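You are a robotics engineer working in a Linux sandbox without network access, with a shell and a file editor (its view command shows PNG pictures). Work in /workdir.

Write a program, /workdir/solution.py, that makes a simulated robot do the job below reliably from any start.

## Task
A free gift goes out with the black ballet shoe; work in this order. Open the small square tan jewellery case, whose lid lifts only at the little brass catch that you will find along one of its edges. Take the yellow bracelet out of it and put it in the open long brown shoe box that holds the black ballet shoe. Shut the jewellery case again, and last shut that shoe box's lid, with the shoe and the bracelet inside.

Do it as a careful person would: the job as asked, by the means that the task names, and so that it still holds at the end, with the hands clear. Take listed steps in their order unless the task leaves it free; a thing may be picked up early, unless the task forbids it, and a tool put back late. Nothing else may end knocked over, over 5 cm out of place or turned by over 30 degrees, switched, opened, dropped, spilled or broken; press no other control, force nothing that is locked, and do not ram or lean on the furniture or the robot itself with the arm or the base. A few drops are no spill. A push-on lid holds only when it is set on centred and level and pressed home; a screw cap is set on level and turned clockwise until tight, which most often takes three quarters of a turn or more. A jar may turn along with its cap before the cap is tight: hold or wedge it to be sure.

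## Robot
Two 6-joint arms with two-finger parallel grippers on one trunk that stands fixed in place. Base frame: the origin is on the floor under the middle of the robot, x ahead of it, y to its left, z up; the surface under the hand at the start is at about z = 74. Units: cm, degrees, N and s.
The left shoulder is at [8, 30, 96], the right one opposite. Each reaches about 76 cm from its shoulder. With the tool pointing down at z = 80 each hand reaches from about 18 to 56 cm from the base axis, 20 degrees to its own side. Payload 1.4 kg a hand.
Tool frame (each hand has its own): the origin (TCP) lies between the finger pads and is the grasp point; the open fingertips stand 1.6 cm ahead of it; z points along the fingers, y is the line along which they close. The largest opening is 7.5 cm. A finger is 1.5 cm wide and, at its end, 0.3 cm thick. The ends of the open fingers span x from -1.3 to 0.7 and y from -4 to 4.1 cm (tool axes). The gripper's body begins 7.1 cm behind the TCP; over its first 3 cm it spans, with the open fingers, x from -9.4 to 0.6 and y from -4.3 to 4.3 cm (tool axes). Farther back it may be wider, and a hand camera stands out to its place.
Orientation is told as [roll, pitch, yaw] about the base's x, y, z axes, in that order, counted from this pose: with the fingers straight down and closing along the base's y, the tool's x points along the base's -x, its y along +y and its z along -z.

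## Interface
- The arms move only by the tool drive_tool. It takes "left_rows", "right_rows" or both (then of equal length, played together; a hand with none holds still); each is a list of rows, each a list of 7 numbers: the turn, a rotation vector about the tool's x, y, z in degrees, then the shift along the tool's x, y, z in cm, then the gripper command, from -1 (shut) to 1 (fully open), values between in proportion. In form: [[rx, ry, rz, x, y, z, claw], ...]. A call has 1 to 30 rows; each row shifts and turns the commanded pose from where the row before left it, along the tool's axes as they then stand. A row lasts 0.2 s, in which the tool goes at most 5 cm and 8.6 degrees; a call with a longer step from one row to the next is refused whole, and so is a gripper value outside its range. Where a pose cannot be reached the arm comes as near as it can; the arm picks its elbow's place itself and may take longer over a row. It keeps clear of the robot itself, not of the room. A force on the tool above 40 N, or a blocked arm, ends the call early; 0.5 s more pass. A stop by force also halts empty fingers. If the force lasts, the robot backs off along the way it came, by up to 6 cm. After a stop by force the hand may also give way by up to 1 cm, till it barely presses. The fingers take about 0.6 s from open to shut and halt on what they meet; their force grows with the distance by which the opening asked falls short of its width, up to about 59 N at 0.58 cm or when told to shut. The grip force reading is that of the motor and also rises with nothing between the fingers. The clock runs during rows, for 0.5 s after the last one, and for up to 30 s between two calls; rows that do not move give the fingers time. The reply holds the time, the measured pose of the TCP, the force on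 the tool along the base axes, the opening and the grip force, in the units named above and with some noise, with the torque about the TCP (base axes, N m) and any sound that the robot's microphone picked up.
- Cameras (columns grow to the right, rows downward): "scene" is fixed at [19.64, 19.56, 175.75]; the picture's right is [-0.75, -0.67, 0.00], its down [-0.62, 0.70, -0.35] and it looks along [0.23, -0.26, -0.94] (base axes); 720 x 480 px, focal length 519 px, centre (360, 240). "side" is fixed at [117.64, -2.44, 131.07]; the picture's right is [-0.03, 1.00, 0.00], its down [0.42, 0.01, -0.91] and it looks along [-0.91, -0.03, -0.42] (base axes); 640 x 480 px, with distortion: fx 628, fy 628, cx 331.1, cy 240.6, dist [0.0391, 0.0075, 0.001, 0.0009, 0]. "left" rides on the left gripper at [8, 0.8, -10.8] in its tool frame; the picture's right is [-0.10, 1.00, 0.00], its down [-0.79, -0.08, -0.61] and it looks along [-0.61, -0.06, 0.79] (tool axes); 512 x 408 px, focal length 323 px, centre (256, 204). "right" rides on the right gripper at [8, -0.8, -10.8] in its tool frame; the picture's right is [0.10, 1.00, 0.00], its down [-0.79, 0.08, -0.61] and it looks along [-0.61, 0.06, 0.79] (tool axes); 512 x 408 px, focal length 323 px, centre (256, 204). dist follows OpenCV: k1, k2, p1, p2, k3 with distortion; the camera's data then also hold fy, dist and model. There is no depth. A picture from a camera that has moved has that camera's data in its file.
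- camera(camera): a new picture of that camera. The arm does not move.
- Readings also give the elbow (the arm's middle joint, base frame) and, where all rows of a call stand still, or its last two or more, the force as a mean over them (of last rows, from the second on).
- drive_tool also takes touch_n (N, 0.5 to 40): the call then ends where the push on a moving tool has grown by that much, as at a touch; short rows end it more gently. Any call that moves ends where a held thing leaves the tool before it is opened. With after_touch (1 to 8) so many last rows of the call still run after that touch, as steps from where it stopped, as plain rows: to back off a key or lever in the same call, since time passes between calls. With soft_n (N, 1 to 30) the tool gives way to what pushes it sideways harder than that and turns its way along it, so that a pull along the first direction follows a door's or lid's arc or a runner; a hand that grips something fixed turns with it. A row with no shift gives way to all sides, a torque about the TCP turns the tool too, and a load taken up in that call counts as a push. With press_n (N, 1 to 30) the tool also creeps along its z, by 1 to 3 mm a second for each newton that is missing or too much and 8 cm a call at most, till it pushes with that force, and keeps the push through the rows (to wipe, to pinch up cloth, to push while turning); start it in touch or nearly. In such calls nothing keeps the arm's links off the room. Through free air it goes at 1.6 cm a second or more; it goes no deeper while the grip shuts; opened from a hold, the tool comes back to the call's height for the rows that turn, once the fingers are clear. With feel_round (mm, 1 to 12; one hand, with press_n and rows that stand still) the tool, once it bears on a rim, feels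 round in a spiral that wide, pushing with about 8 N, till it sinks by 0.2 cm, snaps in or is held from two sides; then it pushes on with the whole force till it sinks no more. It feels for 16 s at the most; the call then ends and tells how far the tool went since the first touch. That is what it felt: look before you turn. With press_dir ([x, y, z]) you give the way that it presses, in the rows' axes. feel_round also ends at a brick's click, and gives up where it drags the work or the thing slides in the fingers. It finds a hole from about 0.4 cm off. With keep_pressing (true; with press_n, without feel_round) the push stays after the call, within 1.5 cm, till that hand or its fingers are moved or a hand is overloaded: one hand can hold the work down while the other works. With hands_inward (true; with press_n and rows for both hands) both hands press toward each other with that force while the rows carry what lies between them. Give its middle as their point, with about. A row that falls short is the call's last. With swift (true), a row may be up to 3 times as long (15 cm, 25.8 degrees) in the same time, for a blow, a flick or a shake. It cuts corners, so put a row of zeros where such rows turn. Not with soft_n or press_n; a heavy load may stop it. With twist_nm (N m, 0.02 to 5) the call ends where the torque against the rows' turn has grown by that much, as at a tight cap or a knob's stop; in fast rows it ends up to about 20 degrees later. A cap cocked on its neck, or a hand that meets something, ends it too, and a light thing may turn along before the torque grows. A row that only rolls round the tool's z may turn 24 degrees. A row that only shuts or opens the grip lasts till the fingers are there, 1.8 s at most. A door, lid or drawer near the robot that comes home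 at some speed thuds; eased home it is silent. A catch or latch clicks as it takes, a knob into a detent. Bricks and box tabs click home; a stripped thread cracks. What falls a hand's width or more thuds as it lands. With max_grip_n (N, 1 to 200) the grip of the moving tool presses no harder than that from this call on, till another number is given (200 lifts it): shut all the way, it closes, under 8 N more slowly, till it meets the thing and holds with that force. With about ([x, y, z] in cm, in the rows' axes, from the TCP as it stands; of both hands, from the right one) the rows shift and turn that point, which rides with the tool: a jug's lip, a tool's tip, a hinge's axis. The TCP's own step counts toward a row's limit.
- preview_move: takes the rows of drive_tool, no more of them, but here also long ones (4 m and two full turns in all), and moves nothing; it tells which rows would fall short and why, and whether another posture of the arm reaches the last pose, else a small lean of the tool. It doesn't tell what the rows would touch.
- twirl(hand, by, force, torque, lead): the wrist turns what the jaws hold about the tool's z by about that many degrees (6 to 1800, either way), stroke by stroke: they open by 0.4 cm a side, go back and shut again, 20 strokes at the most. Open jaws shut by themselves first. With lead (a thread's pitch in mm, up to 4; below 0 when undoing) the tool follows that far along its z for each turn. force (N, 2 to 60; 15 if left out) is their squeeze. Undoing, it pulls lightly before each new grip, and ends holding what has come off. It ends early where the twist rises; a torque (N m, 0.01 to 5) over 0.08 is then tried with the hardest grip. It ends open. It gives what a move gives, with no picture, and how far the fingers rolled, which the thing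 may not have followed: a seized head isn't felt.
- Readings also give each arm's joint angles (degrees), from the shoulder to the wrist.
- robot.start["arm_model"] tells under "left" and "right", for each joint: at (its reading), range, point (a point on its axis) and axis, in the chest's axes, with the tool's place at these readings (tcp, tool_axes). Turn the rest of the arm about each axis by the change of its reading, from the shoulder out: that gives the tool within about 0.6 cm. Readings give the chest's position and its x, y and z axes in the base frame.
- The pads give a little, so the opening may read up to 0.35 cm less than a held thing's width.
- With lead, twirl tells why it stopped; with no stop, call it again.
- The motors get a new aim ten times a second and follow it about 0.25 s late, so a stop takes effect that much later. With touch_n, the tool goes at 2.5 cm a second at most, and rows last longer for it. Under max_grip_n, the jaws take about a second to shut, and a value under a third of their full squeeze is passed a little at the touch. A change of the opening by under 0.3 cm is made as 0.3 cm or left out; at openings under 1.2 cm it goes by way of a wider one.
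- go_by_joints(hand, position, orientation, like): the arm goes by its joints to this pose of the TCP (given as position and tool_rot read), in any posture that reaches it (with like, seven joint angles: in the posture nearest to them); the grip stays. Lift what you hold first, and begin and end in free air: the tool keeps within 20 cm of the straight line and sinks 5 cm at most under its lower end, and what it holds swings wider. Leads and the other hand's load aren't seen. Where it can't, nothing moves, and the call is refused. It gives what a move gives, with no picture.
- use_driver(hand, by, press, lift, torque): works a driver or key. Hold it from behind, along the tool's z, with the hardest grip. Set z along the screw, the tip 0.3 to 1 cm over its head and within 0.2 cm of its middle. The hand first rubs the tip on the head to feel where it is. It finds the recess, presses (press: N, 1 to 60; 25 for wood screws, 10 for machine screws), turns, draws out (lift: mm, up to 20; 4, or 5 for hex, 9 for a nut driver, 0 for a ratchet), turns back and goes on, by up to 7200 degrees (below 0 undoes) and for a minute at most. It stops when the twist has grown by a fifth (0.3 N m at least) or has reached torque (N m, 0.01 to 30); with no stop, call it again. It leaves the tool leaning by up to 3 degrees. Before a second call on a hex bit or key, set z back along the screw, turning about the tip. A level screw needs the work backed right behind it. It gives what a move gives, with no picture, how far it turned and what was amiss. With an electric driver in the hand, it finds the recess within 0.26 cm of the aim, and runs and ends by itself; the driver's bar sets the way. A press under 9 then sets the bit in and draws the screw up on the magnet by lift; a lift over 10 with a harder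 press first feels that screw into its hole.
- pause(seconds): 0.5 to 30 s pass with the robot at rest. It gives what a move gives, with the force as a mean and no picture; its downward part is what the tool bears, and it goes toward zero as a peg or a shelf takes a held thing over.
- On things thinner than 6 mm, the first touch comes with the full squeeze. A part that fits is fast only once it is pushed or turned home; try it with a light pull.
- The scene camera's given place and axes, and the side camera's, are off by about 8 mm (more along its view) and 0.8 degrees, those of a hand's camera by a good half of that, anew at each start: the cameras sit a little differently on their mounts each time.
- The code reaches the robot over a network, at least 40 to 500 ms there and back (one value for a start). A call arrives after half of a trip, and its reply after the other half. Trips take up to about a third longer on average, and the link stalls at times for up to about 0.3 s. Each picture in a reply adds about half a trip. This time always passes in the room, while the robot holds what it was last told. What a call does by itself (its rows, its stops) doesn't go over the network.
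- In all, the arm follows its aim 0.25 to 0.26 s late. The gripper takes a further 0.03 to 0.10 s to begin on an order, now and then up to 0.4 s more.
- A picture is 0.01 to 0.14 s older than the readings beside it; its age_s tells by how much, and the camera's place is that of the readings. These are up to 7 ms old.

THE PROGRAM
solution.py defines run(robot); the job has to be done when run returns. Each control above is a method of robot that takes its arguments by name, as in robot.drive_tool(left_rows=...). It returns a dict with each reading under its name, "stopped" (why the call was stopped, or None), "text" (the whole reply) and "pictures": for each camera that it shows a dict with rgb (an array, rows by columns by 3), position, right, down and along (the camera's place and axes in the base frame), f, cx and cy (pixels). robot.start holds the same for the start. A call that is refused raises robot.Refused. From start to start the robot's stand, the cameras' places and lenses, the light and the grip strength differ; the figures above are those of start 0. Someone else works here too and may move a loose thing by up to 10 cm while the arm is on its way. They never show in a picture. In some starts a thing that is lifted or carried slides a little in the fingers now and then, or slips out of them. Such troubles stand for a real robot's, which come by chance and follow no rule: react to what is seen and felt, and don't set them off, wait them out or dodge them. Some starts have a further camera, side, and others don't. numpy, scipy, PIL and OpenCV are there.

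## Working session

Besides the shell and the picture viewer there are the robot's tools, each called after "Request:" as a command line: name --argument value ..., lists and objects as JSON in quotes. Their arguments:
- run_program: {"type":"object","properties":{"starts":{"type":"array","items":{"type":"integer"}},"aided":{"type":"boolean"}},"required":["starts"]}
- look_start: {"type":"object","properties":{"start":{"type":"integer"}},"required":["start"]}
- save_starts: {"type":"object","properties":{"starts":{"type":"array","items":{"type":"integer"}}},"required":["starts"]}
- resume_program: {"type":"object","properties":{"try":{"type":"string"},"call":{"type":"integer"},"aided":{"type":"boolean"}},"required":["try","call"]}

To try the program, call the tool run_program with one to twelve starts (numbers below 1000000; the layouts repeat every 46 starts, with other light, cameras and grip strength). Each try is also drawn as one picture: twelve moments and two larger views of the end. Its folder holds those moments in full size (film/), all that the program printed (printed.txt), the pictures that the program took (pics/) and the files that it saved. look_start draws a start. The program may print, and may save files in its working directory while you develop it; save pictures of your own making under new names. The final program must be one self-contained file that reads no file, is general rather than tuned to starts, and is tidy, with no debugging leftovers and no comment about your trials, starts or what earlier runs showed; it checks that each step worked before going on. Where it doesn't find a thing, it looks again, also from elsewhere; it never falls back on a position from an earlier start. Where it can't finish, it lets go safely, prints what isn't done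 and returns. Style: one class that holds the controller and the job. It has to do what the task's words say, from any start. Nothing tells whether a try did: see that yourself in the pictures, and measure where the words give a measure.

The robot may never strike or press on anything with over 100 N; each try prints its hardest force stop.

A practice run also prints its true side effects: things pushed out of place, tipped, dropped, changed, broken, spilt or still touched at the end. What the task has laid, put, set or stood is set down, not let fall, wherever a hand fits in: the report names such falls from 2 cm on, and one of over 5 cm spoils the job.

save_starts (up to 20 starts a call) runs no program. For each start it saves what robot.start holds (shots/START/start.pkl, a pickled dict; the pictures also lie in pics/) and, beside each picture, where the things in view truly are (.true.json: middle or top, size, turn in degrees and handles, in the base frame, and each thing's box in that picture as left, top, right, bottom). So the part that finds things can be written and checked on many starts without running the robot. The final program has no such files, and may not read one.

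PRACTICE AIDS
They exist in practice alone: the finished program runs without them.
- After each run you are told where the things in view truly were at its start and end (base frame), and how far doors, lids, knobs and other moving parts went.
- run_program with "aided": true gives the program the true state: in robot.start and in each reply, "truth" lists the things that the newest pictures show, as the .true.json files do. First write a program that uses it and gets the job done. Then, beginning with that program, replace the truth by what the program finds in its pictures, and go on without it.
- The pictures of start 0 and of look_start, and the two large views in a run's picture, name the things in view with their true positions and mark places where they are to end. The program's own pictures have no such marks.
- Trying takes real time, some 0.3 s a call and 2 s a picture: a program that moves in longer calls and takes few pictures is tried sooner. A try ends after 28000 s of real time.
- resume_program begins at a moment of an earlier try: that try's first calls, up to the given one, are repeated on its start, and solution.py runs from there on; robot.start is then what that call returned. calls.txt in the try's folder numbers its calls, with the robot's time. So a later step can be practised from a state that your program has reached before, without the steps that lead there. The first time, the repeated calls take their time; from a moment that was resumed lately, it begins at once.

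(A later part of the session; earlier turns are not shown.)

Request:
run_program --starts '[8,13,18,19]' --aided true

```text
start 8: the program ran to its end; ended at 189 s after 107 calls; force stops 0; side effects: none; picture: runs/014_start8/film.png
truly, at the start (base frame, cm): jewelry case lid middle [53.0, -25.1, 78.0], turned to -0.0 degrees (shut 0.0, open 100.0); long shoe box top [46.9, 11.2, 74.3], turned -96.0 degrees; long shoe box lid middle [46.0, 1.4, 90.6], turned to 120.0 degrees (shut 0.0, open 150.0); slide sandal middle [49.9, 25.4, 87.5], turned -91.0 degrees; jewelry case middle [53.0, -25.0, 75.4], turned 0.0 degrees; narrow shoe box lid middle [52.3, 25.6, 84.2], turned to -0.0 degrees (shut 0.0, open 150.0); narrow shoe box middle [52.3, 24.9, 79.1], turned -93.0 degrees; sneaker middle [54.3, 39.9, 92.8], turned -87.0 degrees; long shoe box middle [46.1, 11.3, 79.1], turned -96.0 degrees; ballet shoe middle [46.9, 10.9, 77.4], turned -90.0 degrees; small carton lid middle [55.8, 43.2, 86.8], turned to -0.0 degrees (shut 0.0, open 150.0); small carton middle [55.8, 44.0, 80.3], turned -89.0 degrees; UV shoe sanitizer start key middle [69.4, -52.0, 79.6], slid to -0.0 (shut 0.0, open 0.5); ballet shoe middle [62.0, 52.6, 90.9], turned -88.0 degrees
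truly, at the end (base frame, cm): jewelry case lid middle [53.2, -24.6, 78.0], turned to -0.0 degrees (shut 0.0, open 100.0); long shoe box top [46.9, 11.2, 74.3], turned -96.0 degrees; long shoe box lid middle [47.0, 11.9, 84.3], turned to -0.0 degrees (shut 0.0, open 150.0); jewelry case middle [53.2, -24.5, 75.4], turned 2.0 degrees; slide sandal middle [49.9, 25.4, 87.5], turned -91.0 degrees; long shoe box middle [46.1, 11.3, 79.1], turned -96.0 degrees; UV shoe sanitizer start key middle [69.4, -52.0, 79.6], slid to -0.0 (shut 0.0, open 0.5); ballet shoe middle [46.9, 10.9, 77.4], turned -90.0 degrees; narrow shoe box lid middle [52.3, 25.6, 84.2], turned to -0.0 degrees (shut 0.0, open 150.0); narrow shoe box middle [52.3, 24.9, 79.1], turned -93.0 degrees; wash dish middle [85.0, -27.0, 76.3], turned -90.0 degrees; sneaker middle [54.3, 39.9, 92.8], turned -87.0 degrees; UV shoe sanitizer middle [88.2, -46.0, 81.7], turned -90.0 degrees; worn shoe box lid middle [78.0, 0.2, 84.2], turned to -0.0 degrees (shut 0.0, open 150.0); jewelled sandal middle [79.2, 2.5, 86.7], turned -96.0 degrees; small carton lid middle [55.8, 43.2, 86.8], turned to -0.0 degrees (shut 0.0, open 150.0)
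truly, parts that move: jewelry case lid turns from 0 (shut) to 100 (open) degrees: -0 at the start, -0 to 89.6 on the way, -0 at the end; long shoe box lid turns from 0 (shut) to 150 (open) degrees: 120 at the start, -0 to 120.1 on the way, -0 at the end; narrow shoe box lid turns from 0 (shut) to 150 (open) degrees: -0 at the start, -0 to -0 on the way, -0 at the end; small carton lid turns from 0 (shut) to 150 (open) degrees: -0 at the start, -0 to -0 on the way, -0 at the end; UV shoe sanitizer start key slides from 0 (shut) to 5 (open) mm: -0 at the start, -0 to -0 on the way, -0 at the end; worn shoe box lid turns from 0 (shut) to 150 (open) degrees: -0 at the start, -0 to -0 on the way, -0 at the end; UV shoe sanitizer lid turns from 0 (shut) to 105 (open) degrees: -0 at the start, -0 to -0 on the way, -0 at the end
Done: the bracelet is in the shoe box, and both lids are shut.

start 13: the program ran to its end; ended at 183 s after 113 calls; force stops 0; side effects: none; picture: runs/014_start13/film.png
truly, at the start (base frame, cm): jewelry case lid middle [48.0, -20.1, 78.0], turned to -0.0 degrees (shut 0.0, open 100.0); long shoe box top [41.9, 16.2, 74.3], turned -96.0 degrees; long shoe box lid middle [41.0, 6.4, 90.6], turned to 120.0 degrees (shut 0.0, open 150.0); slide sandal middle [44.9, 30.4, 87.5], turned -91.0 degrees; narrow shoe box lid middle [47.3, 30.6, 84.2], turned to -0.0 degrees (shut 0.0, open 150.0); jewelry case middle [48.0, -20.0, 75.4], turned 0.0 degrees; narrow shoe box middle [47.3, 29.9, 79.1], turned -93.0 degrees; long shoe box middle [41.1, 16.3, 79.1], turned -96.0 degrees; ballet shoe middle [41.9, 15.9, 77.4], turned -90.0 degrees; sneaker middle [49.3, 44.9, 92.8], turned -87.0 degrees; small carton lid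 middle [50.8, 48.2, 86.8], turned to -0.0 degrees (shut 0.0, open 150.0); small carton middle [50.8, 49.0, 80.3], turned -89.0 degrees; UV shoe sanitizer start key middle [64.4, -47.0, 79.6], slid to -0.0 (shut 0.0, open 0.5); UV shoe sanitizer middle [83.2, -41.0, 81.7], turned -90.0 degrees; wash dish middle [80.0, -22.0, 76.3], turned -90.0 degrees
truly, at the end (base frame, cm): jewelry case lid middle [47.7, -19.4, 78.0], turned to -0.0 degrees (shut 0.0, open 100.0); long shoe box lid middle [42.0, 16.9, 84.3], turned to -0.0 degrees (shut 0.0, open 150.0); jewelry case middle [47.7, -19.3, 75.4], turned 1.0 degrees; slide sandal middle [44.9, 30.4, 87.5], turned -91.0 degrees; long shoe box middle [41.1, 16.3, 79.1], turned -95.0 degrees; UV shoe sanitizer start key middle [64.4, -47.0, 79.6], slid to -0.0 (shut 0.0, open 0.5); ballet shoe middle [41.9, 15.9, 77.4], turned -90.0 degrees; narrow shoe box lid middle [47.3, 30.6, 84.2], turned to -0.0 degrees (shut 0.0, open 150.0); narrow shoe box middle [47.3, 29.9, 79.1], turned -93.0 degrees; wash dish middle [80.0, -22.0, 76.3], turned -90.0 degrees; UV shoe sanitizer middle [83.2, -41.0, 81.7], turned -90.0 degrees; sneaker middle [49.3, 44.9, 92.8], turned -87.0 degrees; worn shoe box lid middle [73.0, 5.2, 84.2], turned to -0.0 degrees (shut 0.0, open 150.0); jewelled sandal middle [74.2, 7.5, 86.7], turned -96.0 degrees; UV shoe sanitizer lid middle [86.8, -41.0, 90.4], turned to -0.0 degrees (shut 0.0, open 105.0); small carton lid middle [50.8, 48.2, 86.8], turned to -0.0 degrees (shut 0.0, open 150.0)
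truly, parts that move: jewelry case lid turns from 0 (shut) to 100 (open) degrees: -0 at the start, -0 to 93.3 on the way, -0 at the end; long shoe box lid turns from 0 (shut) to 150 (open) degrees: 120 at the start, -0 to 120.1 on the way, -0 at the end; narrow shoe box lid turns from 0 (shut) to 150 (open) degrees: -0 at the start, -0 to -0 on the way, -0 at the end; small carton lid turns from 0 (shut) to 150 (open) degrees: -0 at the start, -0 to -0 on the way, -0 at the end; UV shoe sanitizer start key slides from 0 (shut) to 5 (open) mm: -0 at the start, -0 to -0 on the way, -0 at the end; worn shoe box lid turns from 0 (shut) to 150 (open) degrees: -0 at the start, -0 to -0 on the way, -0 at the end; UV shoe sanitizer lid turns from 0 (shut) to 105 (open) degrees: -0 at the start, -0 to -0 on the way, -0 at the end
Done: the bracelet is in the shoe box, and both lids are shut.

start 18: the program ran to its end; ended at 226 s after 106 calls; force stops 0; side effects: none; picture: runs/014_start18/film.png
truly, at the start (base frame, cm): jewelry case lid middle [53.0, -15.1, 78.0], turned to -0.0 degrees (shut 0.0, open 100.0); long shoe box top [46.9, 21.2, 74.3], turned -96.0 degrees; long shoe box lid middle [46.0, 11.4, 90.6], turned to 120.0 degrees (shut 0.0, open 150.0); slide sandal middle [49.9, 35.4, 87.5], turned -91.0 degrees; narrow shoe box lid middle [52.3, 35.6, 84.2], turned to -0.0 degrees (shut 0.0, open 150.0); long shoe box middle [46.1, 21.3, 79.1], turned -96.0 degrees; ballet shoe middle [46.9, 20.9, 77.4], turned -90.0 degrees; narrow shoe box middle [52.3, 34.9, 79.1], turned -93.0 degrees; jewelry case middle [53.0, -15.0, 75.4], turned 0.0 degrees; sneaker middle [54.3, 49.9, 92.8], turned -87.0 degrees; small carton lid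 middle [55.8, 53.2, 86.8], turned to -0.0 degrees (shut 0.0, open 150.0); small carton middle [55.8, 54.0, 80.3], turned -89.0 degrees; jewelled sandal middle [79.2, 12.5, 86.7], turned -96.0 degrees; worn shoe box lid middle [78.0, 10.2, 84.2], turned to -0.0 degrees (shut 0.0, open 150.0); worn shoe box middle [78.8, 12.4, 79.1], turned -96.0 degrees
truly, at the end (base frame, cm): jewelry case lid middle [53.1, -15.0, 78.0], turned to -0.0 degrees (shut 0.0, open 100.0); long shoe box top [46.9, 21.2, 74.3], turned -95.0 degrees; long shoe box lid middle [47.0, 21.9, 84.3], turned to -0.0 degrees (shut 0.0, open 150.0); jewelry case middle [53.1, -15.0, 75.4], turned 1.0 degrees; slide sandal middle [49.9, 35.4, 87.5], turned -91.0 degrees; long shoe box middle [46.1, 21.3, 79.1], turned -95.0 degrees; narrow shoe box lid middle [52.3, 35.6, 84.2], turned to -0.0 degrees (shut 0.0, open 150.0); ballet shoe middle [46.9, 20.9, 77.4], turned -90.0 degrees; narrow shoe box middle [52.3, 34.9, 79.1], turned -93.0 degrees; sneaker middle [54.3, 49.9, 92.8], turned -87.0 degrees; UV shoe sanitizer middle [88.2, -36.0, 81.7], turned -90.0 degrees; worn shoe box lid middle [78.0, 10.2, 84.2], turned to -0.0 degrees (shut 0.0, open 150.0); small carton lid middle [55.8, 53.2, 86.8], turned to -0.0 degrees (shut 0.0, open 150.0); jewelled sandal middle [79.2, 12.5, 86.7], turned -96.0 degrees; UV shoe sanitizer lid middle [91.8, -36.0, 90.4], turned to -0.0 degrees (shut 0.0, open 105.0)
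truly, parts that move: jewelry case lid turns from 0 (shut) to 100 (open) degrees: -0 at the start, -0 to 91.8 on the way, -0 at the end; long shoe box lid turns from 0 (shut) to 150 (open) degrees: 120 at the start, -0 to 120.1 on the way, -0 at the end; narrow shoe box lid turns from 0 (shut) to 150 (open) degrees: -0 at the start, -0 to -0 on the way, -0 at the end; small carton lid turns from 0 (shut) to 150 (open) degrees: -0 at the start, -0 to -0 on the way, -0 at the end; worn shoe box lid turns from 0 (shut) to 150 (open) degrees: -0 at the start, -0 to -0 on the way, -0 at the end; UV shoe sanitizer lid turns from 0 (shut) to 105 (open) degrees: -0 at the start, -0 to -0 on the way, -0 at the end; UV shoe sanitizer start key slides from 0 (shut) to 5 (open) mm: -0 at the start, -0 to -0 on the way, -0 at the end
Done: the bracelet is in the shoe box, and both lids are shut.

start 19: the program ran to its end; ended at 181 s after 104 calls; force stops 0; side effects: none; picture: runs/014_start19/film.png
truly, at the start (base frame, cm): jewelry case lid middle [53.0, -20.1, 78.0], turned to -0.0 degrees (shut 0.0, open 100.0); long shoe box top [46.9, 16.2, 74.3], turned -96.0 degrees; long shoe box lid middle [46.0, 6.4, 90.6], turned to 120.0 degrees (shut 0.0, open 150.0); slide sandal middle [49.9, 30.4, 87.5], turned -91.0 degrees; narrow shoe box lid middle [52.3, 30.6, 84.2], turned to -0.0 degrees (shut 0.0, open 150.0); narrow shoe box middle [52.3, 29.9, 79.1], turned -93.0 degrees; long shoe box middle [46.1, 16.3, 79.1], turned -96.0 degrees; ballet shoe middle [46.9, 15.9, 77.4], turned -90.0 degrees; jewelry case middle [53.0, -20.0, 75.4], turned 0.0 degrees; sneaker middle [54.3, 44.9, 92.8], turned -87.0 degrees; small carton lid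 middle [55.8, 48.2, 86.8], turned to -0.0 degrees (shut 0.0, open 150.0); small carton middle [55.8, 49.0, 80.3], turned -89.0 degrees; UV shoe sanitizer start key middle [69.4, -47.0, 79.6], slid to -0.0 (shut 0.0, open 0.5); jewelled sandal middle [79.2, 7.5, 86.7], turned -96.0 degrees
truly, at the end (base frame, cm): jewelry case lid middle [52.9, -20.0, 78.0], turned to -0.0 degrees (shut 0.0, open 100.0); long shoe box lid middle [47.0, 16.9, 84.3], turned to -0.0 degrees (shut 0.0, open 150.0); jewelry case middle [52.9, -19.9, 75.4], turned 0.0 degrees; slide sandal middle [49.9, 30.4, 87.5], turned -91.0 degrees; long shoe box middle [46.1, 16.3, 79.1], turned -95.0 degrees; UV shoe sanitizer start key middle [69.4, -47.0, 79.6], slid to -0.0 (shut 0.0, open 0.5); ballet shoe middle [46.9, 15.9, 77.4], turned -90.0 degrees; narrow shoe box lid middle [52.3, 30.6, 84.2], turned to -0.0 degrees (shut 0.0, open 150.0); narrow shoe box middle [52.3, 29.9, 79.1], turned -93.0 degrees; wash dish middle [85.0, -22.0, 76.3], turned -90.0 degrees; sneaker middle [54.3, 44.9, 92.8], turned -87.0 degrees; UV shoe sanitizer middle [88.2, -41.0, 81.7], turned -90.0 degrees; worn shoe box lid middle [78.0, 5.2, 84.2], turned to -0.0 degrees (shut 0.0, open 150.0); small carton lid middle [55.8, 48.2, 86.8], turned to -0.0 degrees (shut 0.0, open 150.0); UV shoe sanitizer lid middle [91.8, -41.0, 90.4], turned to -0.0 degrees (shut 0.0, open 105.0); jewelled sandal middle [79.2, 7.5, 86.7], turned -96.0 degrees
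truly, parts that move: jewelry case lid turns from 0 (shut) to 100 (open) degrees: -0 at the start, -0 to 91.7 on the way, -0 at the end; long shoe box lid turns from 0 (shut) to 150 (open) degrees: 120 at the start, -0 to 120.1 on the way, -0 at the end; narrow shoe box lid turns from 0 (shut) to 150 (open) degrees: -0 at the start, -0 to -0 on the way, -0 at the end; small carton lid turns from 0 (shut) to 150 (open) degrees: -0 at the start, -0 to -0 on the way, -0 at the end; UV shoe sanitizer start key slides from 0 (shut) to 5 (open) mm: -0 at the start, -0 to -0 on the way, -0 at the end; UV shoe sanitizer lid turns from 0 (shut) to 105 (open) degrees: -0 at the start, -0 to -0 on the way, -0 at the end; worn shoe box lid turns from 0 (shut) to 150 (open) degrees: -0 at the start, -0 to -0 on the way, -0 at the end
Done: the bracelet is in the shoe box, and both lids are shut.
```

```bash
cd /workdir; ls; ls dev; cat dev/build.sh; wc -l dev/p_*.py; cat dev/p_dev.py
```

```text
__pycache__
dev
pics
runs
shots
solution.py
start0
build.sh
crop.py
dbg.py
e1.py
e2.py
e3.py
e4.py
ed.py
f_a.png
f_b.png
f_c.png
f_d.png
f_e.png
fing.pkl
key.sh
lib0.py
lib1.py
m1.png
m2.png
mont.py
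offer.pkl
p_box_vis.py
p_case_vis.py
p_dev.py
p_head.py
p_job.py
p_motion.py
pl.sh
summ.py
t1.py
t10.py
t11.py
t12.py
t13.py
t14.py
t15.py
t16.py
t17.py
t18.py
t19.py
t2.py
t20.py
t21.py
t22.py
t23.py
t24.py
t25.py
t26.py
t27.py
t28.py
t29.py
t3.py
t30.py
t31.py
t32.py
t4.py
t5.py
t6.py
t7.py
t8.py
t9.py
vis0.py
vv.py
#!/bin/bash
# usage: build.sh tail-files...
cd /workdir
cat dev/p_head.py dev/p_motion.py dev/p_case_vis.py $( [ -f dev/p_box_vis.py ] && echo dev/p_box_vis.py ) dev/p_job.py > solution.py
for f in "$@"; do cat dev/$f.py >> solution.py; done
python3 -m py_compile solution.py && wc -l solution.py
   84 dev/p_box_vis.py
  148 dev/p_case_vis.py
  146 dev/p_dev.py
  322 dev/p_head.py
  346 dev/p_job.py
  270 dev/p_motion.py
 1316 total


import pickle, sys, os, traceback
np.set_printoptions(precision=2, suppress=True, linewidth=200)


class Spy:
    def __init__(s, robot):
        s.r, s.start, s.Refused, s.truth, s.n = robot, robot.start, robot.Refused, robot.start.get("truth"), 0

    def __getattr__(s, name):
        def call(**kw):
            out = getattr(s.r, name)(**kw)
            s.n += 1
            s.last = out
            if out.get("truth"):
                s.truth = out["truth"]
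            if name != "camera":
                extra = [x[:150] for x in out["text"].split("\n") if not x.startswith(("left_", "right_", "time", "chest", "stops so far")) and "joints allow" not in x]
                if extra:
                    print("    TEXT", extra)
            return out
        return call


class Dev(GiftPacker):
    hooks = []

    def __init__(s, robot):
        super().__init__(Spy(robot))
        s.k = 0
        s.insettle = False
        s.stack = []
        s.count = {}

    def event(s, what):
        """hooks: (step, what, nth time, function)"""
        key = (s.stack[-1] if s.stack else "", what)
        s.count[key] = s.count.get(key, 0) + 1
        for step, w, n, f in s.hooks:
            if (step, w) == key and n == s.count[key]:
                print("!! HOOK", key, n)
                s.stack.append("hook")
                try:
                    f(s)
                finally:
                    s.stack.pop()

    def arrive(s, hand, place, axes, *a, **kw):
        s.event("arrive")
        s.insettle = True
        n = s.robot.n
        try:
            super().arrive(hand, place, axes, *a, **kw)
        finally:
            s.insettle = False
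            print(f"  #{s.robot.n} arrive {hand[0]} x{s.robot.n - n}", s.pose(hand)[0], "err", s.pose(hand)[0] - place, "w", s.width(hand))

    def move(s, hand, path, *a, **kw):
        if not s.insettle:
            s.event("move")
        goal = path[-1] if len(path) else s.pose(hand)
        try:
            super().move(hand, path, *a, **kw)
        finally:
            e = motion(goal, s.pose(hand))
            if not s.insettle or np.linalg.norm(e[:3]) > 1:
                print(f"  #{s.robot.n} t{s.state['time']} {'PRESS ' if 'press_n' in kw else ''}{hand[0]}", s.pose(hand)[0].round(1), "err", e[:3].round(1), round(np.linalg.norm(e[3:]), 1),
                      "F", np.round(s.state[hand + "_ft_force"]), "w", s.width(hand), s.state[hand + "_grasp_force"], s.state["stopped"] or "")

    def view(s, camera):
        s.event("view")
        v = super().view(camera)
        s.k += 1
        d = dict(v, rgb=np.asarray(s.robot.last["pictures"][camera]["rgb"]), gains=s.gains[camera], gap=s.gap, free=v["free"].astype(np.uint8), camera=camera,
                 truth=s.robot.last.get("truth"), case=None if s.case is None else s.case.copy(), step=list(s.stack),
                 box=None if s.box is None else s.box.copy(), poses={h: s.pose(h) for h in s.model}, skew=dict(s.skew))
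        pickle.dump(d, open(f"v{s.k:02d}_{camera}.pkl", "wb"))
        tr = [(t["name"].replace("jewelry ", "").replace("long shoe ", ""), t["centre"], t.get("now", t.get("tilt")), t.get("yaw"))
              for t in s.robot.last.get("truth") or [] if t["name"].startswith(("jewelry", "brac", "long")) and "centre" in t]
        print(f" VIEW {s.k} #{s.robot.n} {camera}", tr)
        return v

    def attempt(s, action):
        def wrapped():
            try:
                action()
            except (RuntimeError, s.robot.Refused) as e:
                print(f"t{s.state['time']} {action.__name__}: {str(e)[:90]}", file=sys.real)
                raise
        return super().attempt(wrapped)


def logged(name):
    def method(s, *a, **kw):
        if name in STEPS:
            print("==", name)
            s.stack.append(name)
        try:
            out = getattr(GiftPacker, name)(*(a if isinstance(GiftPacker.__dict__[name], staticmethod) else (s, *a)), **kw)
        finally:
            if name in STEPS:
                s.stack.pop()
        if name not in STEPS or out is not None:
            print("  ->", name, str(out).replace("\n", ""))
        return out
    method.__name__ = name
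    return method


STEPS = ("find_case", "check_case", "lift_by_catch", "push_case_open", "pick_bracelet", "hand_over", "find_box", "set_down", "shut_case",
         "shut_box", "push_shut", "find_on_table", "check_box", "bracelet_in_box", "lay_down", "back_off", "park", "open_case", "move_bracelet")
for n in STEPS + ("calibrate", "fit_case", "catch_side", "track_case", "track_box", "search_ring", "fit_box", "widest_gap", "choose",
                  "fit_ring", "measure_held", "fit_offered_ring", "shows_gold", "shows_shoe"):
    setattr(Dev, n, logged(n))


def run(robot):
    sys.real, sys.stdout = sys.stdout, open("log.txt", "w")
    g = Dev(robot)
    start = STARTS.get(tuple(np.round(robot.start["pictures"]["scene"]["position"], 1)))
    g.hooks = SCENES.get(start, [])
    try:
        g.work()
    except Exception:
        traceback.print_exc(file=sys.stdout)
        print("CRASHED", traceback.format_exc().splitlines()[-1], file=sys.real)
    sys.stdout.close(); sys.stdout = sys.real
    print(open("log.txt").read().splitlines()[-1][:100])


def slip(hand):
    def f(s):
        s.move(hand, [], opening=3.5, wait=4)
        s.move(hand, [], opening=0.0, wait=6)
    return f


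def fool(what, *by):
    def f(s):
        getattr(s, what)[:len(by)] += by
    return f


SCENES = {}
STARTS = {(19.6, 19.6, 175.8): 0, (17.8, 10.9, 175.0): 1, (72.2, 6.2, 173.2): 2, (30.6, 2.7, 176.9): 3, (20.1, 18.5, 176.2): 4, (28.7, -4.6, 177.2): 5, (70.0, -2.4, 210.9): 6, (71.7, -0.7, 171.7): 7, (40.4, 25.0, 177.2): 8, (35.7, 7.1, 177.4): 9, (62.4, 9.9, 176.2): 10, (26.8, 4.5, 176.3): 11, (13.0, 13.7, 175.0): 12, (23.8, -5.1, 176.7): 13, (67.6, -1.6, 211.5): 14, (24.5, 12.0, 175.0): 15, (37.8, 30.9, 175.2): 16, (7.9, 7.5, 172.2): 17, (62.2, 0.9, 177.0): 18, (23.1, 1.4, 175.7): 19, (12.8, 16.2, 174.2): 20, (7.3, -4.5, 172.3): 21, (62.2, 18.5, 174.5): 22, (32.9, 0.3, 177.1): 23, (16.5, 19.4, 174.7): 24, (62.6, 17.0, 171.4): 25, (71.2, 13.6, 172.6): 26, (10.1, -7.9, 171.1): 27, (31.9, -9.9, 179.9): 28, (18.2, -5.2, 175.5): 29, (26.6, 0.3, 178.1): 30, (27.1, 2.8, 176.4): 31, (23.6, -6.3, 176.4): 32, (69.1, 18.0, 172.4): 33, (16.2, 10.5, 173.0): 34, (60.6, 18.8, 175.0): 35, (13.4, -4.6, 172.7): 36, (38.0, 7.3, 177.4): 37, (25.4, -4.3, 176.1): 38, (14.2, 5.7, 173.0): 39, (18.4, -4.2, 174.2): 40, (22.5, 20.8, 172.4): 41, (28.0, -9.8, 176.1): 42, (19.0, 11.6, 174.0): 43, (22.7, -1.2, 175.5): 44, (14.5, 14.9, 171.5): 45}
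```

```bash
cd /workdir; cat dev/p_head.py dev/p_motion.py
```

```text
"""Moves the bracelet from the jewellery case into the shoe box and shuts both.

The right hand works the case; it passes the bracelet to the left hand, which works
the shoe box. Units are cm, degrees and N.

Case and shoe box are both hinged boxes. The state of one is [x, y, z, yaw, lid]: the
middle of its underside, its turn about the vertical and the lid's angle. In its own
frame x runs along the hinge, y from the lid's free edge to the hinge, and z up.
"""
import itertools
from collections import namedtuple

import cv2
import numpy as np
from scipy.ndimage import gaussian_filter, map_coordinates
from scipy.optimize import least_squares

X, Y, Z = np.eye(3)
TABLE_Z = 74.0
CLEAR_Z = TABLE_Z + 23
SIDE = {"left": 1, "right": -1}
ATTEMPTS = 6

CASE_HALF, CASE_RIM, CASE_LID = 5.0, 2.8, 1.45
CASE_HINGE = np.array([0.0, CASE_HALF, CASE_RIM])
CASE_FLOOR, CASE_WALL = 0.4, 0.3
# Lid angles as seen: shut, raised enough to push on, and wide open.
CASE_SHUT, CASE_RAISED, CASE_OPEN = 4.5, 25.0, 85.0
CATCH = np.array([0.0, -5.42, 3.4])
CATCH_WIDTH = 2.55

BOX_HALF_LENGTH, BOX_HALF_WIDTH, BOX_RIM = 14.7, 6.4, 10.2
BOX_HINGE = np.array([0.0, 6.45, 10.3])
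BOX_WALL, BOX_LID_WIDTH, BOX_LID_OPEN = 0.3, 13.1, 120.0

SHOE_HALF_SIZE = (11.5, 3.2)
RING_RADIUS, RING_WALL = 3.05, 0.8
# The least and most that shut fingers read with the bracelet between them.
RING_GRIP = (0.35, 1.25)
# Where the left hand holds the bracelet's middle, in its tool frame.
RING_IN_LEFT = np.array([-0.3, 0.0, RING_RADIUS - 0.4])

OPEN, PICK_OPENING = 7.5, 2.2
FINGERTIP = np.array([0.1, 0.0, 1.55])
# One finger's outline as its hand camera sees it, from the pad's far edge round the tip
# (tool axes, y counted outward from the pad), and the samples taken on each stretch.
FINGER = np.array([[-4.57, 0.19, -3.21], [-1.56, -0.03, -0.07], [-0.42, 0.0, 1.46],
                   [0.59, 0.02, 1.52], [0.62, 0.26, 1.6], [0.68, 0.76, -1.24],
                   [0.75, 2.17, -4.77]])
FINGER_SAMPLES = (14, 8, 5, 2, 14, 14)
# Balls (middle in the tool frame, radius) that cover a hand behind its fingers.
HAND_BALLS = np.array([[-1.5, -2.2, -8.5, 3], [-1.5, 2.2, -8.5, 3], [-7, -2.2, -8.5, 3],
                       [-7, 2.2, -8.5, 3], [8, 0, -11.5, 3.2], [3.5, 0, -12, 3],
                       [-4.4, 0, -14, 5], [-4.4, 0, -20, 5], [-4.4, 0, -26, 5]])
# The right hand camera's nominal place and axes (right, down, along) in the tool frame.
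CAMERA_PLACE = np.array([8.0, -0.8, -10.8])
CAMERA_AXES = np.array([[0.0974, 0.9953, 0.0], [-0.787, 0.077, -0.6122],
                        [-0.6093, 0.0597, 0.7907]])
# The tint of grey things that the colour rules expect.
GREY = np.array([1.06, 1.0, 0.94])
ROWS_PER_CALL = 30
# How far friction makes each joint trail its command; the third joint is fixed.
JOINT_LAG = np.array([0.15, 0.7, 0.0, 0.38, 0.28, 0.3, 0.25])
JOINT_MARGIN = np.array([3.0, 3.0, 0.0, 26.0, 6.0, 3.0, 3.0])
MOTION_WEIGHTS = np.array([1, 1, 1, 0.35, 0.35, 0.35])

Fit = namedtuple("Fit", "x share support")


def require(condition, trouble):
    if not condition:
        raise RuntimeError(trouble)


def least_first(*angles):
    """All combinations of these angles, ordered by their sum."""
    return sorted(itertools.product(*angles), key=sum)


def unit(v):
    return v / np.linalg.norm(v, axis=-1, keepdims=True)


def turn(vector):
    """Rotation matrix of a rotation vector."""
    return cv2.Rodrigues(np.radians(np.asarray(vector, float)))[0]


def turn_vector(matrix):
    return np.degrees(cv2.Rodrigues(matrix)[0].ravel())


def attitude(yaw, pitch=0.0, roll=0.0):
    """Tool axes as columns; a negative pitch points the fingers toward the heading."""
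    return turn(Z * yaw) @ turn(Y * pitch) @ turn(X * roll) @ np.diag([-1.0, 1.0, -1.0])


def motion(start, end):
    """Shift and rotation vector from one pose (place, axes) to another."""
    return np.r_[end[0] - start[0], turn_vector(end[1] @ start[1].T)]


def displaced(pose, by):
    return pose[0] + by[:3], turn(by[3:]) @ pose[1]


def joint_change(jacobian, by):
    """The change of the joints that moves the tool by this much, damped near singular postures."""
    weighted = jacobian * MOTION_WEIGHTS[:, None]
    return weighted.T @ np.linalg.solve(weighted @ weighted.T + 0.0012 * np.eye(6), by * MOTION_WEIGHTS)


def heading(vector):
    return np.degrees(np.arctan2(vector[1], vector[0]))


def wrap(angle):
    return (angle + 180.0) % 360.0 - 180.0


def away(state):
    """The heading along a box's hinge that points away from the robot."""
    return (state[3] + 90) % 180 - 90


def placed(state, points):
    """Points of a hinged box's own frame in the base frame."""
    return np.asarray(points) @ turn(Z * state[3]).T + state[:3]


def local(state, points):
    return (np.asarray(points) - state[:3]) @ turn(Z * state[3])


def swung(points, hinge, angle):
    """Points of a shut lid, once it is opened by the angle."""
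    return (np.asarray(points) - hinge) @ turn(-X * angle).T + hinge


def chamfered(low, high, bevel=0.12):
    corners = []
    for upper in itertools.product((False, True), repeat=3):
        corner, inward = np.where(upper, high, low), np.where(upper, -bevel, bevel)
        corners += [corner + inward * (1 - axis) for axis in np.eye(3)]
    return np.array(corners)


def along(start, end, count):
    """Evenly spread points on a line, and the line's direction at each."""
    start, end = np.asarray(start, float), np.asarray(end, float)
    share = (np.arange(count)[:, None] + 0.5) / count
    return start + share * (end - start), np.tile(unit(end - start), (count, 1))


def finger_outlines(opening):
    """Points on the outlines of both fingers, and their directions, in the tool frame."""
    stretches = []
    for side in (-1, 1):
        outline = FINGER * [1, side, 1] + Y * side * opening / 2
        for start, end, count in zip(outline, outline[1:], FINGER_SAMPLES):
            stretches.append(along(*(start, end)[::side], count))
    return [np.concatenate(part) for part in zip(*stretches)]


def beyond_block(points, low, high):
    """How far points lie outside a block; negative inside it."""
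    return np.maximum(low - points, points - high).max(-1)


def project(view, points):
    seen = (np.asarray(points) - view["place"]) @ view["axes"].T
    return view["centre"] + view["f"] * seen[..., :2] / np.maximum(seen[..., 2:], 1e-3)


def project_edge(view, points, ahead):
    """Pixels of edge points, and the normals there, given a point a little ahead of each."""
    pixels = project(view, points)
    tangents = unit(project(view, ahead) - pixels + 1e-12)
    return pixels, tangents[:, ::-1] * [1, -1]


def sample(image, pixels, outside=0.0):
    return map_coordinates(image, [pixels[..., 1], pixels[..., 0]], order=1, cval=outside)


def is_free(view, pixels):
    """Whether pixels lie in the picture and off the camera's own gripper."""
    return sample(view["free"], pixels) > 0.9


def region(view, corners):
    """Mask of the free pixels within a polygon of the room."""
    mask = np.zeros_like(view["free"])
    cv2.fillPoly(mask, [project(view, corners).round().astype(np.int32)], 1)
    return mask * view["free"] > 0


def plan_view(view, image, middle, half, step, outside=0.0):
    """An image redrawn on the level plane through the middle; rows run along x."""
    ticks = np.arange(-half, half + step / 2, step)
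    points = middle + ticks[:, None, None] * X + ticks[None, :, None] * Y
    pixels = project(view, points)
    values = np.where(is_free(view, pixels), sample(image, pixels), outside)
    return values.astype(np.float32), points


def best_matches(view, image, middle, half, size, yaws, count):
    """Likeliest places and turns of a level rectangle that is high in an image from 0 to 1."""
    step = 0.5
    values, points = plan_view(view, image, middle, half, step, 0.5)
    ticks = np.arange(-16, 16.1, step)
    grid = ticks[:, None, None] * X[:2] + ticks[None, :, None] * Y[:2]
    scores = []
    for yaw in yaws:
        beyond = (np.abs(grid @ turn(Z * yaw)[:2, :2]) - size).max(2)
        inside, around = beyond < -0.6, np.abs(beyond - 1.7) < 1.1
        scores.append(cv2.filter2D(values, -1, inside / inside.sum() - around / around.sum()))
    scores, found = np.array(scores), []
    while len(found) < count and scores.max() > 0.35:
        k, i, j = np.unravel_index(scores.argmax(), scores.shape)
        found.append((points[i, j], yaws[k]))
        scores[:, np.linalg.norm(points - points[i, j], axis=2) < 6] = 0
    return found


def colour_gains(rgb):
    """Gains that take a camera's colour cast out, judged by the commonest grey in a picture."""
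    pixels = rgb[::4, ::4].reshape(-1, 3) + 1.0
    tints, cast = np.vstack([pixels / pixels.mean(1, keepdims=True), GREY]), GREY
    for radius in (0.2, 0.12, 0.08, 0.08):
        distance = np.linalg.norm(tints - cast, axis=1)
        cast = np.median(tints[distance <= max(radius, distance.min())], 0)
    return np.clip(GREY / cast, 0.9, 1.1)


def brown_image(view):
    """From 0 on grey, black and white to 1 on brown card, lit or shaded."""
    red, blue = view["rgb"][..., 0], view["rgb"][..., 2]
    return np.clip(((red - blue) / (red + blue + 25) - 0.08) / 0.3, 0, 1)


def tan_image(view):
    """High on tan leather, even in glaring light, and low on grey."""
    return view["rgb"][..., 0] - 0.7 * view["rgb"][..., 2]


def gold_image(view):
    """From 0 to 1: how yellow, rather than tan or grey, each pixel is."""
    red, green, blue = np.moveaxis(view["rgb"], 2, 0)
    yellow = (green - blue - 0.9 * np.abs(red - green)) / (green + 40)
    return np.clip((yellow - 0.12) / 0.18, 0, 1)


def nearest_peaks(response, offsets):
    """Offset and height of the highest peak in each row of a response."""
    rows = np.arange(len(response))
    top = response.argmax(1).clip(1, len(offsets) - 2)
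    before, peak, after = (response[rows, top + k] for k in (-1, 0, 1))
    shift = 0.5 * (before - after) / np.minimum(before - 2 * peak + after, -1e-9)
    return offsets[top] + np.clip(shift, -1, 1) * (offsets[1] - offsets[0]), peak


def step_response(image, floor):
    """Response to an image falling along the normal; 1 means a clear edge."""
    def respond(pixels, normals):
        return (sample(image, pixels - normals) - sample(image, pixels + normals)) / floor
    return respond


def explore(view, drawn, respond, guess, sigma):
    """A rough fit from afar, by a random search that narrows round its best trials."""
    random = np.random.default_rng()
    trials = guess + sigma * random.standard_normal((4000, len(guess)))
    middle = guess
    for _ in range(12):
        pixels, normals = drawn(middle)
        slopes = np.array([(drawn(middle + step)[0] - pixels) / step.sum() for step in np.diag(sigma / 10)])
        moved = pixels + np.tensordot(trials - middle, slopes, 1)
        score = (respond(moved, normals).clip(0, 1) * is_free(view, moved)).sum(-1)
        best = trials[np.argsort((((trials - guess) / sigma) ** 2).sum(1) - score)[:80]]
        first, second, third = best[random.integers(len(best), size=(3, 1200))]
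        trials = np.r_[best, first + random.uniform(0, 0.7, (1200, 1)) * (second - third)]
        middle = best[0]
    return middle


def align(view, edges, respond, guess, sigma, reaches, start=None):
    """Fits a model's edges to a picture.

    edges(x) picks the samples that show at the parameters x, and returns a function that
    gives their pixels and normals for any parameters. Returns the fitted parameters, the
    share of the samples that lie on an edge of the picture, and a score for ranking fits.
    """
    guess = np.asarray(guess, float)
    x = guess if start is None else start
    for reach in reaches:
        drawn = edges(x)
        pixels, normals = drawn(x)
        free = is_free(view, pixels)
        if free.sum() < 20:
            return Fit(x, 0.0, 0)
        offsets = np.arange(-reach, reach + 0.1, 0.5)
        lines = pixels + offsets[:, None, None] * normals
        response = (respond(lines, normals) * is_free(view, lines)).T
        offset, height = nearest_peaks(response * (1 - 0.3 * (offsets / reach) ** 2), offsets)
        goal = pixels + offset[:, None] * normals
        weight = np.clip(2 * height - 0.6, 0, 1) * free
        scale = max(reach / 6, 0.6)

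        def misses(trial):
            return ((drawn(trial)[0] - goal) * normals).sum(1)

        def residuals(trial):
            damped = misses(trial) / scale
            damped *= np.sqrt(np.log1p(damped ** 2 + 1e-9) / (damped ** 2 + 1e-9))
            return np.r_[damped * weight, 2 * (trial - guess) / sigma]

        x = least_squares(residuals, x, x_scale=sigma, max_nfev=15).x
    hits = ((np.abs(misses(x)) < 1.5) & (weight > 0.3)).sum()
    return Fit(x, hits / free.sum(), hits - (free.sum() - hits) / 4)


class GiftPacker:
    """Controller and job. A step that can't be finished raises RuntimeError."""

    def __init__(self, robot):
        self.robot = robot
        self.state = robot.start
        self.chest = np.array(robot.start["chest position"], float)
        self.model = robot.start["arm_model"]
        # Per hand: the turn from its attitude as read to the true one, how far the command is
        # ahead of each joint, the commanded opening, and the camera's offset on its mount.
        self.skew = {hand: np.eye(3) for hand in self.model}
        self.lead = {hand: np.zeros(7) for hand in self.model}
        self.opening = {hand: OPEN for hand in self.model}
        self.mount = {hand: Fit(np.zeros(6), 0.6, 0) for hand in self.model}
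        self.gains = {}
        # The states of case and shoe box, and the bracelet's place to be in the box's frame.
        self.case = self.box = self.gap = None

    # ---------------------------------------------------------------- arms

    def pose(self, hand):
        roll, pitch, yaw = self.state[hand + "_tool_rot"]
        return (np.array(self.state[hand + "_position"], float),
                self.skew[hand] @ attitude(yaw, pitch, roll))

    def width(self, hand):
        return self.state[hand + "_gripper_width"]

    def joints(self, hand):
        return np.array(self.state[hand + "_joint angles"], float)

    def forward(self, hand, joints):
        """Tool pose at these joint angles, and each joint's point and axis."""
        arm = self.model[hand]
        axes, shift, points, lines = np.eye(3), self.chest, [], []
        for angle, at, point, axis in zip(joints, arm["at"], arm["point"], arm["axis"]):
            points.append(axes @ point + shift)
            lines.append(axes @ axis)
            axes = axes @ turn(np.array(axis) * (angle - at))
            shift = points[-1] - axes @ point
        tool = self.skew[hand] @ axes @ np.array(arm["tool_axes"]).T
        return axes @ arm["tcp"] + shift, tool, np.array(points), np.array(lines)

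    def jacobian(self, hand, joints):
        """The tool's shift and turn for each degree of each joint."""
        tip, _, points, lines = self.forward(hand, joints)
        return np.c_[np.radians(np.cross(lines, tip - points)), lines].T * (JOINT_LAG > 0)

    def solve(self, hand, place, axes):
        """Joint angles for a tool pose, clear of the limits and of a straight elbow, or None."""
        arm = self.model[hand]
        low, high = np.array(arm["range"], float).T + [JOINT_MARGIN, -JOINT_MARGIN]
        swing = heading(place - self.chest - arm["point"][0]) * arm["axis"][0][2]
        joints = np.array([swing, 35.0, 0.0, 90.0, 30.0, 90.0, 0.0])
        for _ in range(60):
            miss = motion(self.forward(hand, joints)[:2], (place, axes))
            if np.linalg.norm(miss * MOTION_WEIGHTS) < 0.1:
                return joints
            change = joint_change(self.jacobian(hand, joints), miss)
            joints = np.clip(joints + change * min(1, 25 / np.abs(change).max()), low, high)
        return None

    def choose(self, hand, choices, poses, purpose):
        """The first of the choices for which the hand reaches all of poses(choice)."""
        for choice in choices:
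            if all(self.solve(hand, *pose) is not None for pose in poses(choice)):
                return choice
        raise RuntimeError(f"the {hand} hand can't reach far enough to {purpose}")

    def move(self, hand, path, opening=None, step=2.5, wait=0, **options):
        """Drives a hand from where it is through poses, then waits for that many rows.

        The command runs ahead of each joint by what friction makes that joint lag.
        """
        if opening is not None:
            self.opening[hand] = opening
        claw = 2 * self.opening[hand] / OPEN - 1
        pose, joints, lead, rows = self.pose(hand), self.joints(hand), self.lead[hand], []
        command = displaced(pose, self.jacobian(hand, joints) @ lead)
        for goal in path:
            whole = motion(pose, goal)
            count = int(max(np.linalg.norm(whole[:3]) / step, np.linalg.norm(whole[3:]) / 5.5)) + 1
            for _ in range(count):
                jacobian = self.jacobian(hand, joints)
                change = joint_change(jacobian, whole / count)
                pose, joints = displaced(pose, whole / count), joints + change
                lead = np.clip(lead + 3 * change, -JOINT_LAG, JOINT_LAG)
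                before, command = command, displaced(pose, jacobian @ lead)
                shift, spin = motion(before, command).reshape(2, 3)
                rows.append([*(spin @ before[1]), *(self.skew[hand] @ shift @ before[1]), claw])
        rows += [[0, 0, 0, 0, 0, 0, claw]] * wait
        self.lead[hand] = np.zeros(7)
        for first in range(0, len(rows), ROWS_PER_CALL):
            batch = np.array(rows[first:first + ROWS_PER_CALL], float).tolist()
            self.state = self.robot.drive_tool(**{hand + "_rows": batch}, **options)
            require(not self.state["stopped"], self.state["stopped"])
        self.lead[hand] = lead

    def shift(self, hand, offset, **options):
        place, axes = self.pose(hand)
        self.move(hand, [(place + offset, axes)], **options)

    def travel(self, hand, place, axes, opening=None):
        """A long move through free air, evenly in the joints, so that no limit is met."""
        start, end = self.joints(hand), self.solve(hand, place, axes)
        path = []
        if end is not None:
            count = int(np.abs(end - start).max() / 5) + 1
            path = [self.forward(hand, start + (end - start) * k / count)[:2] for k in range(1, count)]
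        self.move(hand, path + [(place, axes)], opening, step=3.0)

    def arrive(self, hand, place, axes, within=0.15, **options):
        """Moves to a pose and works off what is left."""
        for _ in range(4):
            self.move(hand, [(place, axes)], **options)
            miss = np.linalg.norm(self.pose(hand)[0] - place)
            if not within < miss < 2:
                break
        require(miss < 1, f"the {hand} hand didn't get to its place")

    def press_down(self, hand, force, rows):
        """Lets a hand sink till it bears on something with this force."""
        self.move(hand, [], wait=rows, press_n=force, press_dir=(-Z @ self.pose(hand)[1]).tolist())

    def withdraw(self, hand):
        """Draws a hand back along its fingers, to above the things on the table."""
        place, axes = self.pose(hand)
        self.shift(hand, -axes[:, 2] * np.clip((CLEAR_Z - place[2]) / max(-axes[2, 2], 0.1), 5, 22))

    def park(self):
        """Takes both hands up and to their own sides."""
        rest = {hand: np.array([30.0, 32.0 * side, CLEAR_Z + 11]) for hand, side in SIDE.items()}
        hands = [hand for hand in rest if np.linalg.norm(self.pose(hand)[0] - rest[hand]) > 3]
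        for hand in hands:
            self.withdraw(hand)
        for hand in hands:
            self.travel(hand, rest[hand], attitude(0, -25))

    def clearance(self, pose, in_case=False):
        """How far a hand at this pose stays off the table, the case and the shoe box."""
        fingers = finger_outlines(PICK_OPENING)[0]
        points = pose[0] + np.r_[fingers, HAND_BALLS[:, :3]] @ pose[1].T
        case, box = local(self.case, points), local(self.box, points)
        case_top = np.array([CASE_HALF, CASE_HALF, CASE_RIM])
        box_top = np.array([BOX_HALF_LENGTH, BOX_HALF_WIDTH, BOX_RIM])
        past_wall = np.abs(case[:, :2]).max(1) - CASE_HALF
        gaps = np.min([
            np.maximum(-past_wall - CASE_WALL if in_case else past_wall, case[:, 2] - CASE_RIM),
            beyond_block(swung(case, CASE_HINGE, -self.case[4]), case_top * [-1, -1, 1], case_top + Z * CASE_LID),
            beyond_block(box, -box_top, box_top),
            beyond_block(swung(box, BOX_HINGE, -self.box[4]), box_top * [-1, -1, 1] - Z * 2, box_top + 0.5)], 0)
        balls = np.minimum(gaps, points[:, 2] - TABLE_Z)[len(fingers):] - HAND_BALLS[:, 3]
        return min(gaps[:len(fingers)].min(), balls.min())

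    def grip(self, hand, force):
        """Shuts the fingers and returns their opening."""
        self.move(hand, [], opening=0.0, wait=7, max_grip_n=force)
        return self.width(hand)

    def holds(self, hand):
        """Whether the shut fingers have the bracelet's wall between them."""
        return self.opening[hand] == 0 and RING_GRIP[0] < self.width(hand) < RING_GRIP[1]

    def spread(self, hand, opening):
        self.move(hand, [], opening=opening, wait=4)

    # ---------------------------------------------------------------- cameras

    @staticmethod
    def mounted(hand, offset):
        """Place and axes of a hand's camera in the tool frame."""
        mirror = np.array([1, 1 if hand == "right" else -1, 1])
        axes = CAMERA_AXES * mirror * np.array([[mirror[1]], [1], [1]])
        return {"place": CAMERA_PLACE * mirror + offset[:3], "axes": axes @ turn(offset[3:]).T}

    def view(self, camera):
        """A new picture, with the camera's calibrated pose and a mask of its own gripper."""
        picture = self.robot.camera(camera=camera)["pictures"][camera]
        rgb, focal = np.asarray(picture["rgb"]), picture["f"]
        if np.any(picture.get("dist", 0)):
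            lens = np.array([[focal, 0, picture["cx"]], [0, picture.get("fy", focal), picture["cy"]], [0, 0, 1]])
            plain = np.array([[focal, 0, picture["cx"]], [0, focal, picture["cy"]], [0, 0, 1]])
            rgb = cv2.undistort(rgb, lens, np.asarray(picture["dist"], float), None, plain)
        if camera not in self.gains:
            self.gains[camera] = colour_gains(rgb)
        view = {"rgb": cv2.GaussianBlur((rgb * self.gains[camera]).astype(np.float32), (0, 0), 0.7), "f": focal,
                "centre": np.array([picture["cx"], picture["cy"]]) - 0.5,
                "free": np.ones(rgb.shape[:2], np.float32),
                "place": np.array(picture["position"], float),
                "axes": np.array([picture[k] for k in ("right", "down", "along")], float)}
        if camera in self.model:
            if self.mount[camera].share < 0.9 and self.opening[camera] == OPEN:
                self.mount[camera] = max(self.mount[camera], self.calibrate(camera, view), key=lambda fit: fit.share)
            view.update(self.mounted(camera, self.mount[camera].x))
            self.mask_gripper(view, self.width(camera))
            place, axes = self.pose(camera)
            view.update(place=place + axes @ view["place"], axes=view["axes"] @ axes.T, tool=place)
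        return view

    @staticmethod
    def mask_gripper(view, opening):
        outline = np.r_[[[-7.0, 0.2, -6.0]], FINGER, [[0.75, 3.2, -7.1], [0.75, 0.0, -8.5]]]
        shapes = [outline * [1, side, 1] + Y * side * opening / 2 for side in (-1, 1)]
        shapes.append([[0.6, -12, -6.2], [0.6, 12, -6.2], [0.6, 12, -12], [0.6, -12, -12]])
        for shape in shapes:
            corners = project(view, shape).round().astype(np.int32)
            cv2.fillPoly(view["free"], [corners], 0)
            cv2.polylines(view["free"], [corners], True, 0, 7)

    def calibrate(self, hand, view):
        """Fits how a hand's camera sits on its mount to the outline of the fingers."""
        view = dict(view, **self.mounted(hand, np.zeros(6)))
        points, tangents = finger_outlines(self.width(hand))

        def drawn(offset):
            return project_edge(dict(view, **self.mounted(hand, offset)), points, points + 0.01 * tangents)

        dark = -np.log(view["rgb"].sum(2) + 40)
        slope_v, slope_u = np.gradient(gaussian_filter(dark, 1.3))
        normals = drawn(np.zeros(6))[1]
        seen = (points - view["place"]) @ view["axes"].T
        ticks = np.arange(-1.6, 1.61, 0.08)
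        best, guess = -np.inf, None
        for depth in np.arange(-2.4, 2.41, 0.15):
            u, v = ((view["centre"][k] + view["f"] * (seen[:, k] - ticks[:, None]) / (seen[:, 2] - depth))
                    .round().astype(int).clip(0, dark.shape[1 - k] - 1) for k in (0, 1))
            fall = -slope_u[v[None], u[:, None]] * normals[:, 0] - slope_v[v[None], u[:, None]] * normals[:, 1]
            score = fall.clip(-0.02, 0.06).mean(2)
            if score.max() > best:
                i, j = np.unravel_index(score.argmax(), score.shape)
                best, guess = score.max(), np.r_[np.array([ticks[i], ticks[j], depth]) @ view["axes"], 0, 0, 0]
        return align(view, lambda _: drawn, step_response(dark, 0.1), guess,
                     np.array([1, 1, 1, 0.6, 0.6, 0.6]), (5, 3, 2))

    def look_at(self, hand, target, yaw, distance):
        """Points a hand's camera at a place, just past the fingertips, and takes a view."""
        camera = self.mounted(hand, self.mount[hand].x)
        spot = camera["place"] + distance * unit(np.array([0, -0.2, 1]) @ camera["axes"])

        def pose(angles):
            lean, pitch, twist = angles
            axes = turn(Y * -lean) @ attitude(yaw - np.sign(yaw) * twist, -pitch)
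            return target - axes @ spot, axes

        best = self.choose(hand, least_first(range(0, 41, 10), range(0, 31, 10), (0, 25, 50)),
                           lambda angles: [pose(angles)], "take a look")
        self.travel(hand, *pose(best), opening=None if self.holds(hand) else OPEN)
        return self.view(hand)

    def survey(self, hand, yaw):
        """Views of a hand's side of the table from one place after another.

        Each comes with the middle and the half width of the patch to search in it.
        """
        middle = np.array([48.0, 15.0 * SIDE[hand], TABLE_Z])
        yield self.view("scene"), middle, 36
        self.park()
        yield self.view("scene"), middle, 36
        for offset in ([0, 0, 0], [0, -14, 0], [0, 16, 0], [12, 0, 0]):
            patch = middle + np.multiply(offset, [1, SIDE[hand], 1])
            yield self.look_at(hand, patch, yaw, 48), patch, 20

    @staticmethod
    def tilted(view, tilt):
        """The view of a hand that is turned a little about its grasp point."""
        if "tool" not in view:
            return view
        axes = turn(tilt)
        return dict(view, place=view["tool"] + axes @ (view["place"] - view["tool"]), axes=view["axes"] @ axes.T)
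```

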